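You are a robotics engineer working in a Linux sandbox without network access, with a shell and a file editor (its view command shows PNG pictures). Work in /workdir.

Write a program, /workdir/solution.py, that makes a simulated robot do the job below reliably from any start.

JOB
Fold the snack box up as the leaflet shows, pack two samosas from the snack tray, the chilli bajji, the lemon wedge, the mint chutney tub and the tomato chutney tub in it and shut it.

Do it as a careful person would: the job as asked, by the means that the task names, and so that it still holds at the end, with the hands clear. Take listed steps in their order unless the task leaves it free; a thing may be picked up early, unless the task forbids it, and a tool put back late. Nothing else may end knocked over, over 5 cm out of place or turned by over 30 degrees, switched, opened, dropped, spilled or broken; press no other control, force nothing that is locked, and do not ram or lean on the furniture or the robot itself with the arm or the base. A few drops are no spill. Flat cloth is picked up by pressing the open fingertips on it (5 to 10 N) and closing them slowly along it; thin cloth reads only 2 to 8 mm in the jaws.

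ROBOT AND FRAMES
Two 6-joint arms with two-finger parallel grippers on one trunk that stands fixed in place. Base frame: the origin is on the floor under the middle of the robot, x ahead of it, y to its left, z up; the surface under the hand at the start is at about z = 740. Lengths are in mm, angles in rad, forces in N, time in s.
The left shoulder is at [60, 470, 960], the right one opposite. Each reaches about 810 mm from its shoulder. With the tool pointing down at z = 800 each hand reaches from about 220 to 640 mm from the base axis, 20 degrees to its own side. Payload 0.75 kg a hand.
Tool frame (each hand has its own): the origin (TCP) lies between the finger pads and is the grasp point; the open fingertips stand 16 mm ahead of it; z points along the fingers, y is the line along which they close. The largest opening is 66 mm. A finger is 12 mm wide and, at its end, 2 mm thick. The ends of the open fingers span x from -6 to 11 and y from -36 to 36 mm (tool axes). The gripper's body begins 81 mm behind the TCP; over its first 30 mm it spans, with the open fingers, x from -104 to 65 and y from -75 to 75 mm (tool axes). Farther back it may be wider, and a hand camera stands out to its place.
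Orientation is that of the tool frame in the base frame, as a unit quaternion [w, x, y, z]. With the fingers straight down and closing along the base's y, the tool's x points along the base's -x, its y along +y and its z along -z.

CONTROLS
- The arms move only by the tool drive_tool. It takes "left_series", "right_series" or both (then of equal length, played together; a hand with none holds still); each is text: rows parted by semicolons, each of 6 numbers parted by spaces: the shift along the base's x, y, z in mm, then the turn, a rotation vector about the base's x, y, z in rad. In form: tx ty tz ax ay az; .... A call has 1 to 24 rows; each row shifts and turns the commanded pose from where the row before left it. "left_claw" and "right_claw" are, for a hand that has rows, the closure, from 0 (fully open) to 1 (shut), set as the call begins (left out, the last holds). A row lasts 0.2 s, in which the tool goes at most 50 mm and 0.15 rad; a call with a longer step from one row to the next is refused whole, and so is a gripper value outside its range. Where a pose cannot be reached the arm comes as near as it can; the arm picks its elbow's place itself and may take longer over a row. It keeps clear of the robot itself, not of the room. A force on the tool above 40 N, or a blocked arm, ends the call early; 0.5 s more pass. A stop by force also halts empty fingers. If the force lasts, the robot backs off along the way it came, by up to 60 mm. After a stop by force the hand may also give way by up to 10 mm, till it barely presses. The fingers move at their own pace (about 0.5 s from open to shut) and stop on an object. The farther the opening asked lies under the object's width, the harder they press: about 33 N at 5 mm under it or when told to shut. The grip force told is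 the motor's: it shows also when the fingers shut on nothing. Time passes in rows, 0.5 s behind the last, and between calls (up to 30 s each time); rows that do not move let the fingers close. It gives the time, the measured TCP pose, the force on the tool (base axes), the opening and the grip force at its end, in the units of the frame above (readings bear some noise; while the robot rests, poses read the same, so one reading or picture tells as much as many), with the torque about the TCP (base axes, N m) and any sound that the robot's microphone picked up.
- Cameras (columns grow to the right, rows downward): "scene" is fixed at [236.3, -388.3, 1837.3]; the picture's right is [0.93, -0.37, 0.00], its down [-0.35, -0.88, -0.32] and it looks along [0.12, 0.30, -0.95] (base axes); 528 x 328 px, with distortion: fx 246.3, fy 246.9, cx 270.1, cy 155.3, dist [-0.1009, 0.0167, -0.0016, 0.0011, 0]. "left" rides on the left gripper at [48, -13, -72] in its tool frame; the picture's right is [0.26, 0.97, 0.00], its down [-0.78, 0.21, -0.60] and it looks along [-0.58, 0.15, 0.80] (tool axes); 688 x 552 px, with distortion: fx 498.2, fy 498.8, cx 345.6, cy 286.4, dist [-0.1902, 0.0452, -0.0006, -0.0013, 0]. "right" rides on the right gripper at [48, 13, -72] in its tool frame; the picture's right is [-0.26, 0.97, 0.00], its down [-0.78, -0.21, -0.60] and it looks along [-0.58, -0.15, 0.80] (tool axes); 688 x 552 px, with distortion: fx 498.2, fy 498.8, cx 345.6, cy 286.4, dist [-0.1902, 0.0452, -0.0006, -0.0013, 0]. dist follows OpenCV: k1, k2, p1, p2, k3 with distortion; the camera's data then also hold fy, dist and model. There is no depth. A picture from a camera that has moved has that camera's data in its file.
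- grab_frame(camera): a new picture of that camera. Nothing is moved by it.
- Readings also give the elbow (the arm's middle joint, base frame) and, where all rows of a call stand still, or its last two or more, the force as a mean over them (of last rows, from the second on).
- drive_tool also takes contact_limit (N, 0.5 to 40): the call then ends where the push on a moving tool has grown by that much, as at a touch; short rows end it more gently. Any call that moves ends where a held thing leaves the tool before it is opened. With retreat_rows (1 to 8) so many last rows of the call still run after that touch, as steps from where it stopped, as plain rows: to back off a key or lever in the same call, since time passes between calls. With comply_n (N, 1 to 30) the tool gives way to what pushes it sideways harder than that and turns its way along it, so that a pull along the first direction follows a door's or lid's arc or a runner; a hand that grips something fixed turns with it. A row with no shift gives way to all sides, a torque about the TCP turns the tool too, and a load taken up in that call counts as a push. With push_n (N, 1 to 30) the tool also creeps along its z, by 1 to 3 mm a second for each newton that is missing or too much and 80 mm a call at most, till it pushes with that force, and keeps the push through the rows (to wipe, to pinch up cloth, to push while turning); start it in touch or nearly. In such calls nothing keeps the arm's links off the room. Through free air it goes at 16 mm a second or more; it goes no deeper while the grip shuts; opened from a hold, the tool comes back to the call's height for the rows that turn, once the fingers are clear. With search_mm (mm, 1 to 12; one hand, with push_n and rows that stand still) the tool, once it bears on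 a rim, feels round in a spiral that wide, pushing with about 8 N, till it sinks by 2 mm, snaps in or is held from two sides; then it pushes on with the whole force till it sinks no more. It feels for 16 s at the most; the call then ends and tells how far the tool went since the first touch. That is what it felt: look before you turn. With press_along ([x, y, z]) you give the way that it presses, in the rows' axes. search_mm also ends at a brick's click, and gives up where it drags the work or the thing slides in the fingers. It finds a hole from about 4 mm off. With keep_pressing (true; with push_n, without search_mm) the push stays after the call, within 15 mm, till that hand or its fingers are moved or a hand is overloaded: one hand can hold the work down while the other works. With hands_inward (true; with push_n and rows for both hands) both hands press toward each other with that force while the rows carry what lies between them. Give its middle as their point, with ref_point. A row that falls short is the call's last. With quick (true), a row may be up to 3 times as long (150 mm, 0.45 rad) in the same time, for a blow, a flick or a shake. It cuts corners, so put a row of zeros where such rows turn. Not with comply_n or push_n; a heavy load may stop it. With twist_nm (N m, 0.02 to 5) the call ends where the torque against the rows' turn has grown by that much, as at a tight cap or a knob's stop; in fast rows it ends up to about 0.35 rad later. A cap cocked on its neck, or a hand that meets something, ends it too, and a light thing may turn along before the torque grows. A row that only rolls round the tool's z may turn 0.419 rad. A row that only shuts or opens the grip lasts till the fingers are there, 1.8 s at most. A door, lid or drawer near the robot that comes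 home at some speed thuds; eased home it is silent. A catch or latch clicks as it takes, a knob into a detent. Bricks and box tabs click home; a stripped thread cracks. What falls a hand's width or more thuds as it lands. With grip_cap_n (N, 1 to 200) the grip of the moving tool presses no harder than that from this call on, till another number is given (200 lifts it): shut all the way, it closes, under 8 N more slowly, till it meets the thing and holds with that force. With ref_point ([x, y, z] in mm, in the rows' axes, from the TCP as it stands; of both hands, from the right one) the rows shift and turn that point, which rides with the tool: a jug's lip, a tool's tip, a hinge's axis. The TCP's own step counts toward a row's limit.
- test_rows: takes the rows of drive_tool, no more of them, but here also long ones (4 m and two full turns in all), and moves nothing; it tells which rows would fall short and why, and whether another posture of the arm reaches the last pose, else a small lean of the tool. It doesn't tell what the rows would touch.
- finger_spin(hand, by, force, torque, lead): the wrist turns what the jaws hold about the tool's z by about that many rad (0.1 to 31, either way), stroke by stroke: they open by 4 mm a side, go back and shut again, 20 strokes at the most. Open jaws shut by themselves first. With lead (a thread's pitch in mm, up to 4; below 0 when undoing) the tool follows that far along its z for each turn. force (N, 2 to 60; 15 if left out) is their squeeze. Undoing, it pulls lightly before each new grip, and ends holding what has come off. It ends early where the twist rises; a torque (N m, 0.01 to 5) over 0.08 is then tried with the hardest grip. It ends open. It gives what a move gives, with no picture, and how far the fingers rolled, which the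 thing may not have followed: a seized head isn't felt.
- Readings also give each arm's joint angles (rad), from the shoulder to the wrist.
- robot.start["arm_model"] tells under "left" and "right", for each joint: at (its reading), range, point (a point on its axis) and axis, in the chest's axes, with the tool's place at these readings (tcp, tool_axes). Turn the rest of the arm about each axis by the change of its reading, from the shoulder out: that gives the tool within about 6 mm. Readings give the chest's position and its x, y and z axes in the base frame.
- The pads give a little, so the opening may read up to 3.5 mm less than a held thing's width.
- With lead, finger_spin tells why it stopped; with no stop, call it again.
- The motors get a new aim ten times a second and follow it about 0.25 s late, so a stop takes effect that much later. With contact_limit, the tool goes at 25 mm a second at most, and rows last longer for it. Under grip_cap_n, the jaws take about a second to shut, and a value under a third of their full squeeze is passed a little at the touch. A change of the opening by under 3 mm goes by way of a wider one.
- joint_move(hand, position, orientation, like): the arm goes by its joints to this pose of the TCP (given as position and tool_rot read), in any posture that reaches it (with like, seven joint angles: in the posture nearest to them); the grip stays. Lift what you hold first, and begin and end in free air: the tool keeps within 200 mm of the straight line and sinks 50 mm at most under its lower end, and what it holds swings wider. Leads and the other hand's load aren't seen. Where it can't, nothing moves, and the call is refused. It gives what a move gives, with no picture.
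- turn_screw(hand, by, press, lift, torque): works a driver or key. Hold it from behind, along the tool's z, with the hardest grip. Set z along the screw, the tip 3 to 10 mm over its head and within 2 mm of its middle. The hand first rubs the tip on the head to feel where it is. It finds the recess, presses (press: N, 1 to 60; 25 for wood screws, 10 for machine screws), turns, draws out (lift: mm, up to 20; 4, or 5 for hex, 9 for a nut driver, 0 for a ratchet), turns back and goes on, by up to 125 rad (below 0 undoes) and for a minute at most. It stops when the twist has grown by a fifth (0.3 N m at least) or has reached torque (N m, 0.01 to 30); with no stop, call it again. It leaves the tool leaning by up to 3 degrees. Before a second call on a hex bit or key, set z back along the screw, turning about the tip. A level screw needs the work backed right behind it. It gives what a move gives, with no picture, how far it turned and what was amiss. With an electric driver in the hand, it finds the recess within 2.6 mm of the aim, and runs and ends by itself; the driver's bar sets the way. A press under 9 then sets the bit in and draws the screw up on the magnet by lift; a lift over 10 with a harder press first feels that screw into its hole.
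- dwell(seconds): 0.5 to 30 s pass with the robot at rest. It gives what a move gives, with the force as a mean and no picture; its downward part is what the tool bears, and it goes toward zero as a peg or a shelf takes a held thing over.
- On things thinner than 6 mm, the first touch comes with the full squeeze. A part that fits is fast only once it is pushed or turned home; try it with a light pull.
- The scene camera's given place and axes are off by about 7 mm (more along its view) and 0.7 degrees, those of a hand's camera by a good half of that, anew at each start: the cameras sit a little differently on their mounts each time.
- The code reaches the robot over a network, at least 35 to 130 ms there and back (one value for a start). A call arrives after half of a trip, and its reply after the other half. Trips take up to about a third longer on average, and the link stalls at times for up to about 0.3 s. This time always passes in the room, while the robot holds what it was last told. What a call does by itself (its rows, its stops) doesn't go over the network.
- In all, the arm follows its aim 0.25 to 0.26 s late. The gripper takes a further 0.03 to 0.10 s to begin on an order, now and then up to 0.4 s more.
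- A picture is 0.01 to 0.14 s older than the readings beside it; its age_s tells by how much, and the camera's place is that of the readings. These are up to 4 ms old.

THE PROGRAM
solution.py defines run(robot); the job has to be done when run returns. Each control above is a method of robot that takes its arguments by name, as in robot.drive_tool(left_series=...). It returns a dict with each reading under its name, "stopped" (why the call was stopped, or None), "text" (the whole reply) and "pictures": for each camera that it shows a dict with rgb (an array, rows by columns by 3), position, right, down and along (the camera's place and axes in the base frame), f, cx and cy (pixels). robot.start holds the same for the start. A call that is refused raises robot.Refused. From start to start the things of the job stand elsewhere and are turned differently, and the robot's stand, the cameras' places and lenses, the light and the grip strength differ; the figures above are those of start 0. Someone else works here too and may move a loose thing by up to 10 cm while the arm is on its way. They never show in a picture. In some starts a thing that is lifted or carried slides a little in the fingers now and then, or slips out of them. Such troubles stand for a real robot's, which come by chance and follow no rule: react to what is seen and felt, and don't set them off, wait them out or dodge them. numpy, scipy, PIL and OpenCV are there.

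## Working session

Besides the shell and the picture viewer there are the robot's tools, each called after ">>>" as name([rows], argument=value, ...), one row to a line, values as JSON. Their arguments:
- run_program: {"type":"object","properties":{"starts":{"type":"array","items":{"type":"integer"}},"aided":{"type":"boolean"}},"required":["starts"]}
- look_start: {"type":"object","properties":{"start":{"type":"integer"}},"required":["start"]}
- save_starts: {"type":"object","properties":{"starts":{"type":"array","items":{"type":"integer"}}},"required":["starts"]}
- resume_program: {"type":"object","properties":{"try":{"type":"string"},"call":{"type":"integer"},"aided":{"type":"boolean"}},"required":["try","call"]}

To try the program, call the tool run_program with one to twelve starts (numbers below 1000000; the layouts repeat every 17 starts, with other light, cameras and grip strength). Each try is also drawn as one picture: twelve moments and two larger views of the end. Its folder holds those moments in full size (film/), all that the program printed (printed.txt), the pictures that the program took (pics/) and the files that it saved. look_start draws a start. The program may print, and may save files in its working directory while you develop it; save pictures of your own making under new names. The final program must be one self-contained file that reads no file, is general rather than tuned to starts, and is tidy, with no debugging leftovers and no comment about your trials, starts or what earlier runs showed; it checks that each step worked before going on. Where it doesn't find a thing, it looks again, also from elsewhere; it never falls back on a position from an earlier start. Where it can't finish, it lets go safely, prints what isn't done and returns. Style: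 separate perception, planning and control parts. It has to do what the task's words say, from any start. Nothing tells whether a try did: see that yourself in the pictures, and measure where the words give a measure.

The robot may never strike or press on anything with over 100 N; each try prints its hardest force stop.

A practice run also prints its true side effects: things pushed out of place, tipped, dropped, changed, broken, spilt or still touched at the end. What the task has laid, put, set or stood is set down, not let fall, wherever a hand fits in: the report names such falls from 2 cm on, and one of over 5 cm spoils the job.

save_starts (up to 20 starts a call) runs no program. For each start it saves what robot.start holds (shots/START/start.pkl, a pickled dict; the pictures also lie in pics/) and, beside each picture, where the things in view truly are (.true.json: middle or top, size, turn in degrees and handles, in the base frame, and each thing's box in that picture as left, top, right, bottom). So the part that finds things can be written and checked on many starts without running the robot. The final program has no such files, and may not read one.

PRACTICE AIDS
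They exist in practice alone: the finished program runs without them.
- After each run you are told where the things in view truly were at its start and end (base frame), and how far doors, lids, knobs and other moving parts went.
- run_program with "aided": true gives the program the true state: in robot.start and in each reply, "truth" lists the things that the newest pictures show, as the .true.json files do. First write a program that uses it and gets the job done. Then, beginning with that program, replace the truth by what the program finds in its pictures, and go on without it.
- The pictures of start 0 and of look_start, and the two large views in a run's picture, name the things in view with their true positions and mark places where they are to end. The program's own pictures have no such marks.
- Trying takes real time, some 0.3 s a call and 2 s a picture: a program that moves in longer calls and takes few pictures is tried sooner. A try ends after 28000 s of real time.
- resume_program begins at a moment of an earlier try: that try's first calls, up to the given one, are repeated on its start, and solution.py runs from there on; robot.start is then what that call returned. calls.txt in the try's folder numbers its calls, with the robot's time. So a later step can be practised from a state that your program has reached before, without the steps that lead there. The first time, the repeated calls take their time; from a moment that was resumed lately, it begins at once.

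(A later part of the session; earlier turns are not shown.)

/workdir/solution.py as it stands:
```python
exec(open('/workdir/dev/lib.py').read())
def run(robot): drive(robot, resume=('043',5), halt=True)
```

```bash
cd /workdir; cat src/b_perception.py
```

```text
# ======================================================================================
# Perception
# ======================================================================================

class View:
    """One picture, with the maps that the fits use."""

    def __init__(self, camera, picture, q=None, opening=OPEN):
        self.camera, self.q, self.opening = camera, q, opening
        self.lens = Lens(picture)
        self.rgb = np.asarray(picture["rgb"])
        smooth = cv2.GaussianBlur(self.rgb.astype(np.float32), (0, 0), 0.8)
        self.smooth = smooth
        self.tan = np.log((smooth[..., 0] + 25) / (smooth[..., 2] + 25))
        self.light = np.log(smooth.mean(2) + 25)
        size = 3 if camera == "scene" else 9
        dark = (smooth.max(2) < 62) & (self.tan < 0.3)
        dark = cv2.morphologyEx(dark.astype(np.uint8), cv2.MORPH_OPEN, np.ones((size, size)))
        self.hidden = cv2.dilate(dark, np.ones((size + 2, size + 2)))


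def sample(image, pixels, order=1):
    return map_coordinates(image, [pixels[..., 1], pixels[..., 0]], order=order, mode="nearest")


def strongest_steps(response, count):
    """Sub-pixel places (from the middle) and heights of the highest peaks in each row."""
    middle = response[:, 1:-1]
    peaks = np.where((middle >= response[:, :-2]) & (middle > response[:, 2:]), middle, 0)
    best = np.argsort(-peaks, axis=1)[:, :count]
    a, b, c = (np.take_along_axis(response, best + k, 1) for k in (0, 1, 2))
    place = best + 1 - response.shape[1] // 2 + np.clip(
        0.5 * (a - c) / np.minimum(a - 2 * b + c, -1e-9), -0.5, 0.5)
    return place, np.take_along_axis(peaks, best, 1)


def nominal_mount(hand):
    s = SIDE[hand]
    along = unit([-0.5775, -0.153 * s, 0.802])
    right = vec(-0.256 * s, 0.9667, 0)
    right = unit(right - along * (along @ right))
    return frame(np.array([right, np.cross(along, right), along]).T, [48.4, 12.8 * s, -72.3])


def finger_edges(opening):
    """Points on the fingers' outlines (tool frame), directions along them and into them."""
    points, along, into = [], [], []
    for s in (-1, 1):
        def at(x, y, z):
            return vec(x, s * (opening / 2 + y), z)
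        for a, b, first, last in ((at(-1.05, 0, 16), at(-21.15, 5.5, -40), 0.1, 0.9),
                                  (at(8.7, 2, 16), at(16.05, 17.5, -20), 0.06, 0.75),
                                  (at(8.7, 0, 16), at(-1.05, 0, 16), 0.2, 0.8)):
            for u in np.linspace(first, last, 10):
                p = a + u * (b - a)
                points.append(p)
                along.append(unit(b - a))
                into.append(at(2, 2 + 0.15 * (16 - p[2]), p[2] - 6) - p)
    return np.array(points), np.array(along), np.array(into)


def outline_samples(spacing):
    """Points round every panel: panel, flat place, outward direction, weight, and if on a crease."""
    rows = []
    shapes = [(name, p.outline, {*p.creased, len(p.outline) - 1}, True) for name, p in PANELS.items()]
    for name, outline, creased, solid in shapes + [("floor", slot, (), False) for slot in SLOTS]:
        for i, (a, b) in enumerate(zip(outline, np.roll(outline, -1, 0))):
            length = np.linalg.norm(b - a)
            if length < 8:
                continue
            out = vec(b[1] - a[1], a[0] - b[0]) / length
            if inside_polygon(((a + b) / 2 + out * 0.5)[None], outline)[0] == solid:
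                out = -out
            count = max(2, int(length / spacing / (1 + (i in creased))))
            for u in np.linspace(2.5 / length, 1 - 2.5 / length, count):
                rows.append((name, a + u * (b - a), out, min(1.0, 4 / count), i in creased))
    return [np.array(column) for column in zip(*rows)]


EDGE_PANEL, EDGE_PLACE, EDGE_OUT, EDGE_WEIGHT, EDGE_CREASED = outline_samples(6.0)


class World:
    """A Kalman filter over the box, its creases, the arms' errors and the cameras' mounts."""

    LOCAL = vec(0.8, 0.8, 0.8, 0.003, 0.003, 0.003)     # what the arm model leaves unexplained

    def __init__(self, scene_picture):
        spreads = {"box": [300, 300, 3], "scene": [7, 7, 10, 0.012, 0.012, 0.012]}
        for hand in HANDS:
            spreads[hand, "joints"] = rad([1, 1, 1, 2.5, 2.5, 3])
            spreads[hand, "stand"] = [1.5, 1.5, 1.2, 0.002, 0.002, 0.002]
            spreads[hand, "local"] = self.LOCAL
            spreads[hand, "mount"] = [3.5, 3.5, 3.5, 0.005, 0.005, 0.005]
        spreads.update({name: [1e-4] for name in CREASES})
        self.at, first = {}, 0
        for key, spread in spreads.items():
            self.at[key] = slice(first, first + len(spread))
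            first += len(spread)
        self.x = np.zeros(first)
        self.P = np.diag(np.concatenate(list(spreads.values())) ** 2)
        self.scene = given_camera_pose(scene_picture)
        self.last_seen_from = {}

    # ---- what the state says ---------------------------------------------------------

    def _nudge(self, key):
        v = self.x[self.at[key]]
        return frame(rot(v[3:]), v[:3])

    def _stand(self, hand):
        middle = frame(p=(420, 0, TABLE_Z))
        return middle @ self._nudge((hand, "stand")) @ inverse(middle)

    def box(self):
        x, y, yaw = self.x[self.at["box"]]
        return frame(rot_z(yaw), (x, y, TABLE_Z))

    def angle(self, name):
        return self.x[self.at[name]][0]

    def angles(self):
        return {name: self.angle(name) for name in CREASES}

    def frames(self, **angles):
        """The panels' frames; some creases may be given other angles."""
        return panel_frames(self.box(), {**self.angles(), **angles})

    def spread(self, key):
        return np.sqrt(np.diag(self.P)[self.at[key]])

    def tool(self, hand, q):
        """Where the tool truly is when the joints read q."""
        return (self._stand(hand) @ forward(hand, q + self.x[self.at[hand, "joints"]])
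                @ self._nudge((hand, "local")))

    def readings_for(self, hand, T):
        """What the joints read when the tool truly is at T (None out of reach)."""
        q = joints_for(hand, inverse(self._stand(hand)) @ T @ inverse(self._nudge((hand, "local"))))
        return None if q is None else q - self.x[self.at[hand, "joints"]]

    def mount(self, hand):
        v, nominal = self.x[self.at[hand, "mount"]], nominal_mount(hand)
        return frame(rot(v[3:]) @ nominal[:3, :3], nominal[:3, 3] + v[:3])

    def camera(self, view):
        if view.camera == "scene":
            v = self.x[self.at["scene"]]
            return frame(rot(v[3:]) @ self.scene[:3, :3], self.scene[:3, 3] + v[:3])
        return self.tool(view.camera, view.q) @ self.mount(view.camera)

    # ---- changes that the robot knows of ---------------------------------------------

    def assume(self, key, value, spread):
        at = self.at[key]
        self.x[at] = value
        self.P[at, :] = 0
        self.P[:, at] = 0
        self.P[at, at] = np.diag(np.atleast_1d(spread) ** 2.0)

    def put_box(self, T, spread):
        self.assume("box", [*T[:2, 3], yaw_of(T)], spread)

    @contextmanager
    def supposing(self, box=None, **angles):
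        """For a while, take the box or some of its creases to be elsewhere."""
        state = self.x.copy()
        if box is not None:
            self.x[self.at["box"]] = [*box[:2, 3], yaw_of(box)]
        for name, angle in angles.items():
            self.x[self.at[name]] = angle
        try:
            yield
        finally:
            self.x = state

    def loosen(self, key, spread):
        self.P[self.at[key], self.at[key]] += np.diag(np.atleast_1d(spread) ** 2.0)

    def jostle(self):
        """The box has been handled: it and its loose panels may have shifted a little."""
        self.loosen("box", [1.5, 1.5, 0.008])
        for name in CREASES:
            self.loosen(name, rad(1.5 if 0.1 < abs(self.angle(name)) else 0.3))

    def _arm_moved(self, view):
        T, before = forward(view.camera, view.q), self.last_seen_from.get(view.camera)
        self.last_seen_from[view.camera] = T
        if before is not None:
            shift, turn = step_between(before, T)
            keep = 0.95 * np.exp(-np.linalg.norm(shift) / 200 - np.linalg.norm(turn))
            at = self.at[view.camera, "local"]
            self.x[at] *= keep
            self.P[at, :] *= keep
            self.P[:, at] *= keep
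            self.loosen((view.camera, "local"), self.LOCAL * np.sqrt(1 - keep ** 2))

    # ---- derivatives -----------------------------------------------------------------

    def _camera_jacobian(self, view, points, gradient):
        """Change of gradient . (point as the camera sees it) with each state."""
        J = np.zeros((len(points), len(self.x)))

        def rigid(key, centre, axes):
            J[:, self.at[key]] = -np.c_[gradient @ axes, np.cross(points - centre, gradient) @ axes]

        eye = self.camera(view)[:3, 3]
        if view.camera == "scene":
            rigid("scene", eye, np.eye(3))
            return J
        hand = view.camera
        tool, joints, axes = arm_chain(hand, view.q + self.x[self.at[hand, "joints"]])
        rigid((hand, "stand"), vec(420, 0, TABLE_Z), np.eye(3))
        rigid((hand, "local"), tool[:3, 3], tool[:3, :3])
        rigid((hand, "mount"), eye, tool[:3, :3])
        J[:, self.at[hand, "joints"]] = -np.array(
            [np.cross(points - p, gradient) @ a for p, a in zip(joints, axes)]).T
        return J

    def _box_jacobian(self, frames, panels, points, gradient):
        J = np.zeros((len(points), len(self.x)))
        J[:, self.at["box"]] = np.c_[gradient[:, :2],
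                                     np.cross(points - frames["floor"][:3, 3], gradient)[:, 2]]
        for name in set(panels):
            rows = panels == name
            for crease in lineage(name):
                T, panel = frames[crease], PANELS[crease]
                J[rows, self.at[crease].start] = (
                    np.cross(points[rows] - apply(T, panel.pivot), gradient[rows])
                    @ (T[:3, :3] @ panel.axis))
        return J

    # ---- fitting edges ---------------------------------------------------------------

    def _fit(self, measure, widest, guess=0.0):
        """Iterated update from edge searches; gives the last search and which points agree."""
        x0, P0 = self.x.copy(), self.P.copy()
        self.x = x0 + guess
        found = None
        for reach in [r for r in (60, 40, 26, 16, 10, 6, 4) if r <= widest]:
            found = measure(P0, reach)
            if found is None:
                self.x = x0
                return None, None
            J, places, heights, noise, weight = (found[k] for k in
                                                 ("J", "places", "heights", "noise", "weight"))
            start = self.x.copy()
            for tolerance in (reach / 2, reach / 4, reach / 6):
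                miss = places - (J @ (self.x - start))[:, None]
                scale = np.maximum(noise, tolerance)[:, None]
                belief = heights / (1 + (miss / scale) ** 2)
                pick = belief.argmax(1)[:, None]
                w = weight * np.take_along_axis(belief, pick, 1)[:, 0] / scale[:, 0] ** 2
                target = np.take_along_axis(places, pick, 1)[:, 0] + J @ (start - x0)
                P = np.linalg.solve(np.eye(len(x0)) + P0 @ (J.T * w) @ J, P0)
                self.x = x0 + P @ (J.T @ (w * target))
        self.P = (P + P.T) / 2
        miss = abs(places - (J @ (self.x - start))[:, None])
        return found, ((miss < 2 * noise[:, None]) & (heights > 0.3)).any(1)

    @staticmethod
    def _across(view, Q, along, outward):
        """Pixels of edge points (camera frame), outward normals and their gradients."""
        uv = view.lens.pixels(Q)
        tangent = view.lens.pixels(Q + 0.3 * along) - uv
        normal = np.c_[-tangent[:, 1], tangent[:, 0]]
        normal /= np.maximum(np.linalg.norm(normal, axis=1, keepdims=True), 1e-9)
        side = (normal * (view.lens.pixels(Q + 0.3 * outward) - uv)).sum(1)
        normal *= np.where(side < 0, -1, 1)[:, None]
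        gradient = np.array([((view.lens.pixels(Q + 0.1 * e) - uv) * normal).sum(1) / 0.1
                             for e in np.eye(3)]).T
        return uv, normal, gradient

    def see_fingers(self, view):
        """Find the camera's place on the hand from the fingers' outlines; gives the share seen."""
        hand = view.camera
        points, along, into = finger_edges(view.opening)

        def measure(_, reach):
            C = self.mount(hand)
            R = C[:3, :3]
            uv, normal, gradient = self._across(view, apply(inverse(C), points), along @ R, -into @ R)
            line = uv[:, None] + np.arange(-reach, reach + 1)[None, :, None] * normal[:, None]
            profile = sample(view.light, line)
            darkest = np.percentile(sample(view.light, uv), 10)
            response = np.gradient(profile, axis=1) * (np.roll(profile, 3, 1) < darkest + 0.7)
            places, heights = strongest_steps(response, 3)
            gradient = gradient @ R.T
            J = np.zeros((len(points), len(self.x)))
            J[:, self.at[hand, "mount"]] = -np.c_[gradient, np.cross(points - C[:3, 3], gradient)]
            return dict(J=J, places=places, heights=np.clip(heights / 0.1 - 0.3, 0, 1),
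                        noise=np.full(len(points), 0.6), weight=np.full(len(points), 0.3))

        dark = np.clip(view.light - np.percentile(view.light, 8), 0, 0.6)

        def contrast(shift):
            Q = apply(inverse(shifted(self.mount(hand), shift)), [points, points + 0.3 * into])
            edge, inside = view.lens.pixels(Q)
            step = 12 * (inside - edge) / np.linalg.norm(inside - edge, axis=1, keepdims=True)
            return (sample(dark, edge - step) - sample(dark, edge + step)).sum()

        guess = np.zeros(len(self.x))
        guess[self.at[hand, "mount"]][:3] = max(product(range(-12, 13, 2), repeat=3), key=contrast)
        _, agree = self._fit(measure, 26, guess)
        return agree.mean()

    def covered(self, view):
        """Mask of the part of a picture that the robot itself covers."""
        if view.camera == "scene":
            return view.hidden
        mask = np.zeros(view.light.shape, np.uint8)
        to_camera = inverse(self.mount(view.camera))
        for s in (-1, 1):
            corners = FINGER * [1, s, 1] + [0, s * view.opening / 2, 0]
            pairs = (corners[:, None] + corners[None]).reshape(-1, 3) / 2
            uv = view.lens.pixels(apply(to_camera, pairs))
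            cv2.fillConvexPoly(mask, cv2.convexHull(np.clip(uv, -2000, 2000).astype(np.int32)), 1)
        return cv2.dilate(mask, np.ones((9, 9)))

    def _box_edges(self, view, frames):
        """The edges that this view should show, each on the face turned to the camera."""
        C = self.camera(view)
        eye = C[:3, 3]
        points, outward, along = (np.zeros((len(EDGE_PANEL), 3)) for _ in range(3))
        facing = np.zeros(len(EDGE_PANEL))
        for name, T in frames.items():
            rows = EDGE_PANEL == name
            count = rows.sum()
            height = apply(inverse(T), eye)[2] - CARD / 2
            points[rows] = apply(T, np.c_[EDGE_PLACE[rows], np.full(count, CARD * (height > 0))])
            outward[rows] = np.c_[EDGE_OUT[rows], np.zeros(count)] @ T[:3, :3].T
            along[rows] = np.cross(T[:3, 2], outward[rows])
            facing[rows] = abs(height) / np.linalg.norm(points[rows] - eye, axis=1)
        Q = apply(inverse(C), points)
        ok = view.lens.shows(Q) & (facing > 0.12)
        ok[ok] = ray_hits(frames, eye, (points - 0.3 * outward - eye)[ok]).min(0) > 1 - 2 / Q[ok, 2]
        if not ok.any():
            return None
        R = C[:3, :3]
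        uv, normal, gradient = self._across(view, Q[ok], along[ok] @ R, outward[ok] @ R)
        per_mm = view.lens.focal[0] / Q[ok, 2]
        beyond = view.lens.rays(uv + normal * np.where(EDGE_CREASED[ok], 1.2 * per_mm, 3 * per_mm + 1)[:, None])
        on_card = np.isfinite(ray_hits(frames, eye, beyond @ R.T).min(0))
        further = view.lens.rays(uv + normal * 6 * per_mm[:, None])
        keep = ~EDGE_CREASED[ok] | ~(on_card | np.isfinite(ray_hits(frames, eye, further @ R.T).min(0)))
        edges = dict(panels=EDGE_PANEL[ok], points=points[ok], uv=uv, normal=normal,
                     gradient=gradient @ R.T, on_card=on_card, weight=EDGE_WEIGHT[ok],
                     noise=np.hypot(0.4, np.where(on_card | EDGE_CREASED[ok], 0.8, 0.4) * per_mm))
        return {key: value[keep] for key, value in edges.items()} if keep.any() else None

    def see_box(self, view, states=({},), spread=rad(5)):
        """Update from a picture; of several states of the creases, take on the one it bears out."""
        if view.camera != "scene":
            self._arm_moved(view)
        x0, P0, tried = self.x, self.P, []
        for state in states:
            self.x, self.P = x0.copy(), P0.copy()
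            for name, angle in state.items():
                self.assume(name, angle, spread)
            tried.append((self._fit_box(view), self.x, self.P))
        sighting, self.x, self.P = max(tried, key=lambda one: one[0].support())
        return sighting

    def _fit_box(self, view):
        """Fit the box's edges, unless they disagree with the model; gives a Sighting."""
        hidden = view.hidden | self.covered(view)

        def measure(P0, reach):
            frames = self.frames()
            e = self._box_edges(view, frames)
            if e is None:
                return None
            J = (self._camera_jacobian(view, e["points"], e["gradient"])
                 + self._box_jacobian(frames, e["panels"], e["points"], e["gradient"]))
            offsets = np.arange(-reach, reach + 1)
            line = e["uv"][:, None] + offsets[None, :, None] * e["normal"][:, None]
            free = (sample(hidden, line, 0) == 0) & (line > 1).all(2) & (line < view.lens.size - 2).all(2)
            tan_drop = -np.gradient(sample(view.tan, line), axis=1) / 0.06
            light_step = abs(np.gradient(sample(view.light, line), axis=1)) / 0.05
            response = np.where(e["on_card"][:, None], light_step * (reach <= 6), tan_drop)
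            expected = np.sqrt(((J @ P0) * J).sum(1))
            response *= free & (abs(offsets) <= 3.5 * expected[:, None] + 4)
            places, heights = strongest_steps(response, 3)
            e.update(J=J, places=places, heights=np.clip(heights - 0.4, 0, 1),
                     weight=e["weight"] * np.where(e["on_card"], 0.3, 1),
                     clear=free[:, max(0, reach - 3):reach + 4].all(1))
            return e

        x0, P0, tried = self.x.copy(), self.P.copy(), []
        loose = np.zeros(len(x0), bool)
        for key in ["box"] + CREASES:
            loose[self.at[key]] = True
        doubt = np.sqrt(np.diag(P0)) * loose
        doubt[self.at["box"]] += [2, 2, 0.008]
        draws = np.random.default_rng(0).normal(size=(4, len(x0)))
        for widen, guess in [(0, 0.0), (2.5, 0.0)] + [(2.5, 1.5 * doubt * draw) for draw in draws]:
            self.x, self.P = x0.copy(), P0 + np.diag((widen * doubt) ** 2)
            sighting = Sighting(*self._fit(measure, 10 if view.camera == "scene" else 60, guess))
            tried.append((sighting.share() - 0.08 * (widen > 0), self.x, self.P, sighting))
            if sighting.share() > 0.75 or sighting.sought() < 12:
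                break
        _, self.x, self.P, sighting = max(tried, key=lambda one: one[0])
        if sighting.share() < 0.55:
            self.x, self.P = x0, P0
        return sighting


class Sighting:
    """Which of the box's edge points a picture should show, and which it does."""

    def __init__(self, edges, agree):
        self.edges, self.agree = edges, agree

    def _count(self, panel, only_found):
        if self.edges is None:
            return 0
        rows = self.edges["clear"] & (~self.edges["on_card"] if panel is None
                                      else self.edges["panels"] == panel)
        return int((rows & (self.agree | (not only_found))).sum())

    def sought(self, panel=None):
        return self._count(panel, False)

    def share(self, panel=None):
        return self._count(panel, True) / (self.sought(panel) + 1)

    def support(self):
        return 3 * self._count(None, True) - 2 * self.sought()

    def fails(self):
        return self.sought() >= 20 and self.share() < 0.55


def find_box(world, view, yaws):
    """How well the box, folded as it is, fits the scene picture, and its coarse pose."""
    cell, half = 5.0, 84
    tan, seen, X, Y = plan_view(world, view, view.tan, TABLE_Z + CARD, cell, (450, 0), (1400, 1800))
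    low, high = np.percentile(tan[seen & (abs(X - 450) < 220) & (abs(Y) < 420)], [15, 94])
    evidence = np.clip((tan - (low + high) / 2) / (high - low) * 4, -1, 1) * seen
    eye = world.camera(view)[:3, 3] - world.box()[:3, 3]

    def draw(yaw):
        shape = np.zeros((2 * half + 1,) * 2, np.uint8)
        for name, T in panel_frames(frame(rot_z(yaw)), world.angles()).items():
            corners = apply(T, np.c_[PANELS[name].outline, np.zeros(len(PANELS[name].outline))])
            corners = (eye + (corners - eye) * eye[2] / (eye[2] - corners[:, 2:]))[:, :2] / cell + half
            cv2.fillPoly(shape, [np.round(corners * 16).astype(np.int32)], 1, shift=4)
        ring = cv2.dilate(shape, np.ones((9, 9))) - shape
        return 1.3 * shape - cv2.erode(shape, np.ones((9, 9))) - 1.3 * ring

    return best_match(evidence.astype(np.float32), X, Y, yaws, draw, half)


# ---- food, tubs, tray and leaflet ----------------------------------------------------

COMPASS = _ring(1, 0, 24)[:, :2]


def plan_view(world, view, image, height, cell, middle=(500, 0), size=(900, 1500)):
    """A map of a picture as if seen from straight above, and the places of its cells."""
    X, Y = np.meshgrid(*(np.arange(m - s / 2, m + s / 2, cell) for m, s in zip(middle, size)))
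    Q = apply(inverse(world.camera(view)), np.stack([X, Y, np.full(X.shape, height)], -1))
    uv = view.lens.pixels(Q)
    seen = view.lens.shows(Q, 1) & (sample(world.covered(view), uv, 0) == 0)
    return sample(image, uv).astype(np.float32), seen, X, Y


def best_match(evidence, X, Y, yaws, draw, half):
    """The score and the pose at which a pattern, drawn for each yaw, fits a map best."""
    best = (-np.inf, None)
    for yaw in yaws:
        template = draw(yaw).astype(np.float32)
        score = cv2.matchTemplate(evidence, template / abs(template).sum(), cv2.TM_CCORR)
        row, col = np.unravel_index(score.argmax(), score.shape)
        if score[row, col] > best[0]:
            best = score[row, col], frame(rot_z(yaw), (X[0, col + half], Y[row + half, 0], TABLE_Z))
    return best


def pattern_axes(yaw, half, cell):
    """For the cells of a square pattern, their places along and across a direction."""
    x, y = np.meshgrid(*[np.arange(-half, half + 1) * cell] * 2)
    return x * np.cos(yaw) + y * np.sin(yaw), y * np.cos(yaw) - x * np.sin(yaw)


def find_leaflet(world, views):
    """The middle of the leaflet's front foot, x pointing behind it: a long pale edge."""
    cell, half, evidence = 5.0, 52, 0
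    for view in views:
        blue, seen, X, Y = plan_view(world, view, np.log(view.smooth[..., 2] + 25), TABLE_Z, cell,
                                     (630, 0), (700, 1100))
        blue = cv2.morphologyEx(blue * (X > 580), cv2.MORPH_CLOSE, np.ones((5, 15))) + blue * (X <= 580)
        evidence = evidence + np.clip(blue - np.median(blue[seen]) - 0.17, -0.15, 0.15) * seen

    def draw(yaw):
        behind, aside = pattern_axes(yaw, half, cell)
        face = (abs(behind - 20) < 20) & (abs(aside) < LEAFLET[1] / 2)
        return 2.0 * face - ((abs(behind - 5) < 35) & (abs(aside) < LEAFLET[1] / 2 + 40))

    return best_match(evidence.astype(np.float32), X, Y, rad(np.arange(-36, 37, 3)), draw, half)[1]


def find_tray(world, views, food):
    """The tray's pose, from the outline that runs round the food."""
    cell, half, total, count = 3.0, 54, 0, 0
    middle = np.mean([thing.place()[:2] for thing in food], 0)
    for view in views:
        light, seen, X, Y = plan_view(world, view, view.light, TABLE_Z + 10, cell, middle, (420, 420))
        seen = cv2.erode(seen.astype(np.uint8), np.ones((3, 3)))
        total = total + np.clip(np.hypot(*np.gradient(light)), 0, 0.1) * seen
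        count = count + seen
    evidence = ((total - 0.03 * count) / np.maximum(count, 1)).astype(np.float32)

    def draw(yaw):
        along, across = pattern_axes(yaw, half, cell)
        beyond = np.maximum(abs(along) - TRAY[0] / 2, abs(across) - TRAY[1] / 2)
        return (abs(beyond + 3) < 4.5) - 0.7 * (abs(beyond - 9) < 4.5)

    return best_match(evidence, X, Y, rad(np.arange(0, 180, 3)), draw, half)[1]


def things_coloured(red, yellow):
    """The things that have a colour, given as log red/green and log green/blue over the table's."""
    if red < -0.25:
        return [MINT]
    if red > 0.75:
        return [TOMATO]
    if red + yellow < 0.52 or red > 0.42:
        return []
    return [LEMON] if red < 0.17 + 0.03 * yellow else [SAMOSA, BAJJI]


def colour_patches(view):
    """Outlines of the strongly coloured patches in a picture, with the things they may be."""
    log = np.log(view.smooth + 12)
    red, yellow = log[..., 0] - log[..., 1], log[..., 1] - log[..., 2]
    grey = (view.hidden == 0) & (red + yellow < 0.35)
    if grey.mean() > 0.03:
        red, yellow = red - np.median(red[grey]), yellow - np.median(yellow[grey])
    masks = [(red < -0.1) & (yellow > 0.25), red > 0.45, red > 0.7]
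    masks += [(abs(red - 0.28) < 0.27) & (red + yellow > least) for least in (0.33, 0.5, 0.68, 0.82)]
    for mask in masks:
        mask = cv2.morphologyEx(mask.astype(np.uint8), cv2.MORPH_OPEN, np.ones((3, 3)))
        _, labels = cv2.connectedComponents(mask)
        for outline in cv2.findContours(mask, cv2.RETR_EXTERNAL, cv2.CHAIN_APPROX_NONE)[0]:
            if len(outline) > 40:
                patch = labels == labels[outline[0, 0, 1], outline[0, 0, 0]]
                yield things_coloured(np.median(red[patch]), np.median(yellow[patch])), outline[:, 0]


def fit_thing(name, C, rays, hidden):
    """Lay a thing's shape on an outline, given as rays from the camera at C; some are hidden."""
    kind, foot = KINDS[name], TABLE_Z + (0 if KINDS[name] is TUB else 3.5)
    sight = unit(rays.mean(0))
    if sight[2] > -0.4:
        return None
    distance = (foot + 12 - C[2, 3]) / sight[2]
    middle, facing = C[:3, 3] + sight * distance, oriented(sight, EY)

    def reach(directions):
        local = directions @ facing
        return distance * (local[:, :2] / local[:, 2:]) @ COMPASS.T

    extent = reach(rays)
    shown = extent[~hidden].max(0, initial=-1e3) > extent.max(0) - 0.3
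    shown &= extent[hidden].max(0, initial=-1e3) < extent.max(0) - 1.5
    if shown.mean() < 0.5 or not 14 < extent.max() < 62:
        return None

    def pose(v):
        return frame(rot_z(v[2]), (v[0], v[1], foot))

    def misses(v):
        miss = reach(apply(pose(v), kind.points) - C[:3, 3]).max(0) + v[3] - extent.max(0)
        return np.r_[np.where(shown, miss, np.minimum(miss, 0)), 2 * v[3]]

    yaws = np.arange(0, 2 * np.pi / kind.ways, 0.26) if kind.ways else [0.0]
    first = sorted((vec(*middle[:2], yaw, 0) for yaw in yaws), key=lambda v: misses(v).std())[:3]
    fit = min((least_squares(misses, v, x_scale=[1, 1, 0.03, 1], diff_step=1e-4, max_nfev=12)
               for v in first), key=lambda f: f.cost)
    return Thing(name, pose(fit.x), np.sqrt(2 * fit.cost / shown.sum()), shown.mean())


def find_things(world, view):
    """The food and the tubs that a hand's picture shows."""
    C = world.camera(view)
    blocked = cv2.dilate(world.covered(view), np.ones((5, 5)))
    blocked[:3] = blocked[-3:] = blocked[:, :3] = blocked[:, -3:] = 1
    fits = []
    for names, outline in colour_patches(view):
        rays, hidden = view.lens.rays(outline) @ C[:3, :3].T, blocked[outline[:, 1], outline[:, 0]] > 0
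        fits += [fit_thing(name, C, rays, hidden) for name in names]
    things = []
    for thing in sorted(filter(None, fits), key=lambda t: (t.misfit + 0.3) / t.whole ** 2):
        if thing.misfit < 2.0 * thing.whole and all(thing.distance(t) > 24 for t in things):
            things.append(thing)
    return things
```

```bash
cd /workdir; sed -n '/STEP 10/,/STEP 11/p;/STEP 17/,$p' runs/045_start8/dbg.txt | cut -c1-200; cat runs/036_start8/solution.py; cat runs/040_start8/solution.py
```

```text
[340] ==== STEP 10 fold the lid's wings and flap in wall 599 cpu 9
[340] best take hold of the box room 26 cost 0.00
[343] pinch l [-22.  98.  20.] lag [-2.5 -0.7  1.9] ex [0. 0. 2.] w 1.8 sq 33
[344] best look at the work room 15 cost 0.00
[346] look r 106/134 at 389 19 89 err -4.9 0.3 0.1 bear+=87 | tilt 1
[346] best turn the wing room 19 cost 0.35
[349] pinch r [-249.  119.  128.] lag [-0.3  0.   0.9] ex [-2.  2. -0.] w 1.8 sq 33
[351] pinch r [-244.   72.  136.] lag [ 2.3 -4.1  2.7] ex [ 2. -2.  3.] w 2.8 sq 33
[356] best look at the work room 15 cost 0.00
[359] look r 141/157 at 389 20 89 err -4.7 0.5 -0.0 f=93 inner=85 b=37 flap=-5 wing+=91 fear-=96 wing-=3 | Rside=89 flap=-8
[359] best turn the wing room 25 cost 0.35
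[363] pinch r [-256. -119.  120.] lag [-0.4 -0.2  1.2] ex [-0.  0.  1.] w 1.8 sq 33
[365] pinch r [-252.  -71.  129.] lag [3.1 2.5 1.1] ex [-1.  4. -1.] w 2.7 sq 33
[370] best look at the work room 15 cost 0.00
[373] look r 111/141 at 388 21 90 err -5.9 0.7 -0.6 b=34 wing+=88 wing-=92 | Rside=91 b=33 tilt 1
[373] best turn the flap room 25 cost 0.00
[376] pinch r [-303.    2.  137.] lag [-0.2 -1.7  1.1] ex [ 0. -1. -1.] w 1.8 sq 33
[377] pinch r [-275.    1.  142.] lag [-2.7 -1.   1.3] ex [-1.  1.  2.] w 1.9 sq 33
[386] best look at the work room 15 cost 0.00
[388] look r 148/164 at 391 16 90 err -5.4 1.8 0.3 lid=-0 flap=52 fear+=96 wing+=85 wing-=87 | flap=53 lid=0 Rwing=85 Lwing=85
[389] ==== STEP 11 pack a samosa wall 814 cpu 11
[493] ==== STEP 17 shut the lid wall 1015 cpu 18
[494] best look at the work room 15 cost 0.00
[496] look l 96/105 at 392 16 89 err -2.7 0.8 -0.3 f=90 top=76 inner=99 b=36 side+=87 bear-=83 wing-=84 | Rside=89
[497] best swing the lid room 35 cost 0.00
[497] best tuck the flap in room 40 cost 0.00
[497] best take hold of the box room 12 cost 0.43
[500] pinch l [46. 97. 32.] lag [ 4.2  1.6 -4.6] ex [10.  6.  1.] w 2.3 sq 33
[504] swung r [-31.   1. 138.] lag [ 0.9 -1.3  3.4] ex [-1.  1. -0.] w 65.8 sq 0
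[505] snap | lid=41 tilt 1
[510] nested r [-83.  -9.  56.] lag [ 3.   8.7 -5.8] ex [ 4. -0. -9.] w 58.2 sq 2
[511] snap | b=91 Lbear=91 Rbear=90
[512] tuck l [108.  -2. 137.] lag [-0.4  0.9  0.1] ex [-0.  0. -0.] w 0.0 sq 26
[513] snap | Lwing=81
[514] tuck l [ 95.   1. 115.] lag [ 0.  -0.6  0.4] ex [ 1.  1. -2.] w 0.0 sq 26
[515] snap | lid=39
[516] tuck l [90.  3. 95.] lag [ 4.5 -3.2 -0.8] ex [ 2.  2. -0.] w 0.0 sq 26
[517] snap | lid=36
[518] tuck l [83.  6. 84.] lag [ 6.5 -6.3 -0.7] ex [-1. -1. -2.] w 0.0 sq 26
[519] snap | lid=34
[520] tuck l [75.  8. 72.] lag [ 9.5 -8.2 -0.8] ex [ 0. -0. -1.] w 0.0 sq 26
[521] snap | 
[522] tuck l [76.  8. 60.] lag [ 9.6 -8.1 -1.6] ex [ 1.  1. -1.] w 0.0 sq 26
[523] snap | lid=32
[524] tuck l [78.  9. 49.] lag [ 8.4 -9.4 -0. ] ex [-0. -0. -0.] w 0.0 sq 25
[525] snap | 
[530] pressed l [73.  5. 42.] lag [-3.4 -4.9  8.6] ex [2. 1. 1.] w 0.0 sq 26
[531] snap | Lbear=90 lid=25
[536] best look at the work room 15 cost 0.00
[538] look l 35/71 at 392 16 89 err -65.6 -2.5 0.7 b=55 lid=15 flap=89 wing+=89 wing-=89 | Rbear=89
[538] CRASH Traceback (most recent call last):
  File "<string>", line 85, in drive
  File "/workdir/src/g_job.py", line 673, in shut
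    self.inspect(helper, vec(40, 0, 45), self.states)
    ~~~~~~~~~~~~^^^^^^^^^^^^^^^^^^^^^^^^^^^^^^^^^^^^^
  File "/workdir/src/g_job.py", line 77, in inspect
    raise Trouble("the box does not look as expected")
<run_path>.Trouble: the box does not look as expected

exec(open('/workdir/dev/exp.py').read())
def run(robot):
    job,px,w=jload('035_start8/float',robot); L,R=job.arms['left'],job.arms['right']
    w.assume('back',rad(40),rad(3)); w.assume('lid',rad(4),rad(1.5)); w.loosen('box',[4,4,.01])
    job.look_at(R,apply(job.frames()['lid'],[-270,0,0]),rad(90),200)
    for wing in ('wing+','wing-'):
        p=PANELS[wing]; cand=[]
        for sl,fl in product((55,65),(1,-1)):
            b=Bite(wing,(-296-p.pivot[0])*p.axis[0],0.,rad(sl)*p.axis[0],fl,27)
            if (inverse(job.frames()['lid'])@b.pinching(job.frames()))[0,2]<0: b.slant*=-1
            P=job.twist_path(b,0,rad(160)); cand.append((job.plan.room('right',[drawn_back(P[0],35)]+P,0),sl,b))
        px.log([(round(c[0]),c[1],c[2].flip,c[2].slant) for c in cand]); b=max(cand,key=lambda c:min(c[0],20)-.1*c[1])[2]
        P=job.twist_path(b,0,rad(20)); job.travel(R,drawn_back(P[0],35),30); R.follow(P[:1],70); snap(px,R,wing+'0'); R.grip(0); a0=0
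        for a in (20,40,70,110,140,155,165):
            R.follow(job.twist_path(b,rad(a0),rad(a)),120); a0=a; where(px,R,str(a)); snap(px,R,wing+'%03d'%a)
        px.dwell(seconds=7); R.follow(job.twist_path(b,rad(a0),rad(90)),120); R.grip(24); R.follow([drawn_back(R.target(),35)],90); snap(px,R,wing+'z'); w.assume(wing,rad(88),rad(6)); jdump(wing,job)
exec(open('/workdir/dev/exp.py').read())
def run(robot):
    job,px,w=jload('037_start8/flap',robot); L,R=job.arms['left'],job.arms['right']; w.assume('back',rad(38),.02); w.assume('lid',rad(.5),.02)
    B=w.box(); Rb=B[:3,:3]; OP=66
    FR=lambda b,l,f=52: job.frames(back=rad(b),lid=rad(l),flap=rad(f))
    def poke(b,l,s,lean,f,clear=0,OP=OP):
        return placed(apply(FR(b,l)['lid'],[-144.8-s,0,-1-clear]),Rb@rot_y(-rad(lean))@oriented(-EZ,f*EX),TIP+[0,f*(OP/2+1),0])
    S=[(38,0,168,65,0,0),(60,3,168,58,.6,0),(88,8,164,50,1,.5),(91,20,158,45,3,1.5),(91,40,145,35,2.5,2),(91,55,100,22,2.5,1.5),(90,62,62,16,3.5,2),(89,65,44,16,4,2),(89,66,44,40,4,0)]
    f=max((1,-1),key=lambda r:job.plan.room('right',[poke(*s[:4],r) for s in S],OP)); P=[poke(*s[:4],f) for s in S]; px.log('flip',f,job.plan.room('right',P,OP))
    F=[FR(*s[:2])['lid'][:3,:3]@[s[5],0,s[4]] for s in S]
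    fr=job.frames()
    avoid=np.vstack([hand_cloud(T,OP) for T in P[:5]]+[box_cloud({k:v for k,v in FR(91,l).items() if 'lid' in lineage(k) or k in('top','inner')}) for l in (20,30,42)])
    cand=[Bite('side+',x,0.,s,f,26) for x in (30,40,50) for s in rad([-20,-30,-40]) for f in (1,-1)]
    sc=lambda b:min(job.plan.room('left',[drawn_back(b.pinching(fr),45),b.pinching(fr)],20,avoid),10)-.1*b.along-2*abs(b.slant)
    hb=max(cand,key=sc); px.log(hb.along,hb.slant,hb.flip,sc(hb)); T=hb.pinching(fr)
    job.travel(L,drawn_back(T,45),26); L.follow([T],70); L.grip(0); L.follow([T],push=-14*EZ); where(px,L,'pinch')
    job.travel(R,poke(*S[0][:4],f,25),OP)
    for k in range(len(S)):
        R.follow([P[k]],80,push=F[k]); where(px,R,str(S[k])); snap(px,R,'a%d'%k)
        if k==4: L.follow([T]); L.grip(22); L.follow([drawn_back(T,60)],90); snap(px,L,'a4b')
    P[-1]=poke(90,66,44,40,f,0,58); R.follow([P[-1]],20,push=-4*EZ,claw=58); where(px,R,'nest'); snap(px,R,'a9')
    w.assume('back',rad(90),.03); w.assume('lid',rad(66),.05); w.loosen('box',[5,5,.03]); jdump('over',job)
    def tuck(l,a,f,clear=0): return placed(apply(FR(90,l,a)['flap'],[-327.9-26,0,-2-clear]),Rb@rot_y(rad(45))@oriented(-EZ,f*EX))
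    Q=[(66,52,0),(70,70,2),(72,88,3.5),(75,104,5),(79,104,5),(82,102,5)]
    g=max((1,-1),key=lambda r:job.plan.room('left',[tuck(*q[:2],r) for q in Q],0))
    job.travel(L,tuck(66,52,g,25),0); snap(px,L,'b')
    for k,(l,a,fx) in enumerate(Q):
        job.rig.play(L.along([tuck(l,a,g)],40,push=Rb@[-fx,0,-.3*fx]),R.along([P[-1]],push=Rb@[fx,0,-2])); where(px,L,str((l,a))); snap(px,L,'c%d'%k)
    R.follow([poke(90,82,44,32,f,0,58)],push=Rb@[5,0,-4]); snap(px,R,'d0')
    job.rig.play(L.along([drawn_back(L.target(),40)],40),R.along([R.target()],push=Rb@[0,0,-4])); snap(px,L,'d1'); jdump('tucked',job)
    press=lambda z:B@placed(vec(70,0,z),rot_y(rad(30))@oriented(-EZ,g*EX))
    L.follow([shifted(press(100),Rb@[30,0,0]),press(85)],80); L.follow([press(51)],40,push=-5*EZ); snap(px,L,'d2'); px.dwell(seconds=20); snap(px,L,'d3'); jdump('pressed',job)
    R.follow([drawn_back(R.target(),30)]); snap(px,L,'d4'); job.let_go(L); snap(px,L,'d5'); px.dwell(seconds=30); snap(px,L,'d6'); px.dwell(seconds=30); snap(px,L,'d7')
```

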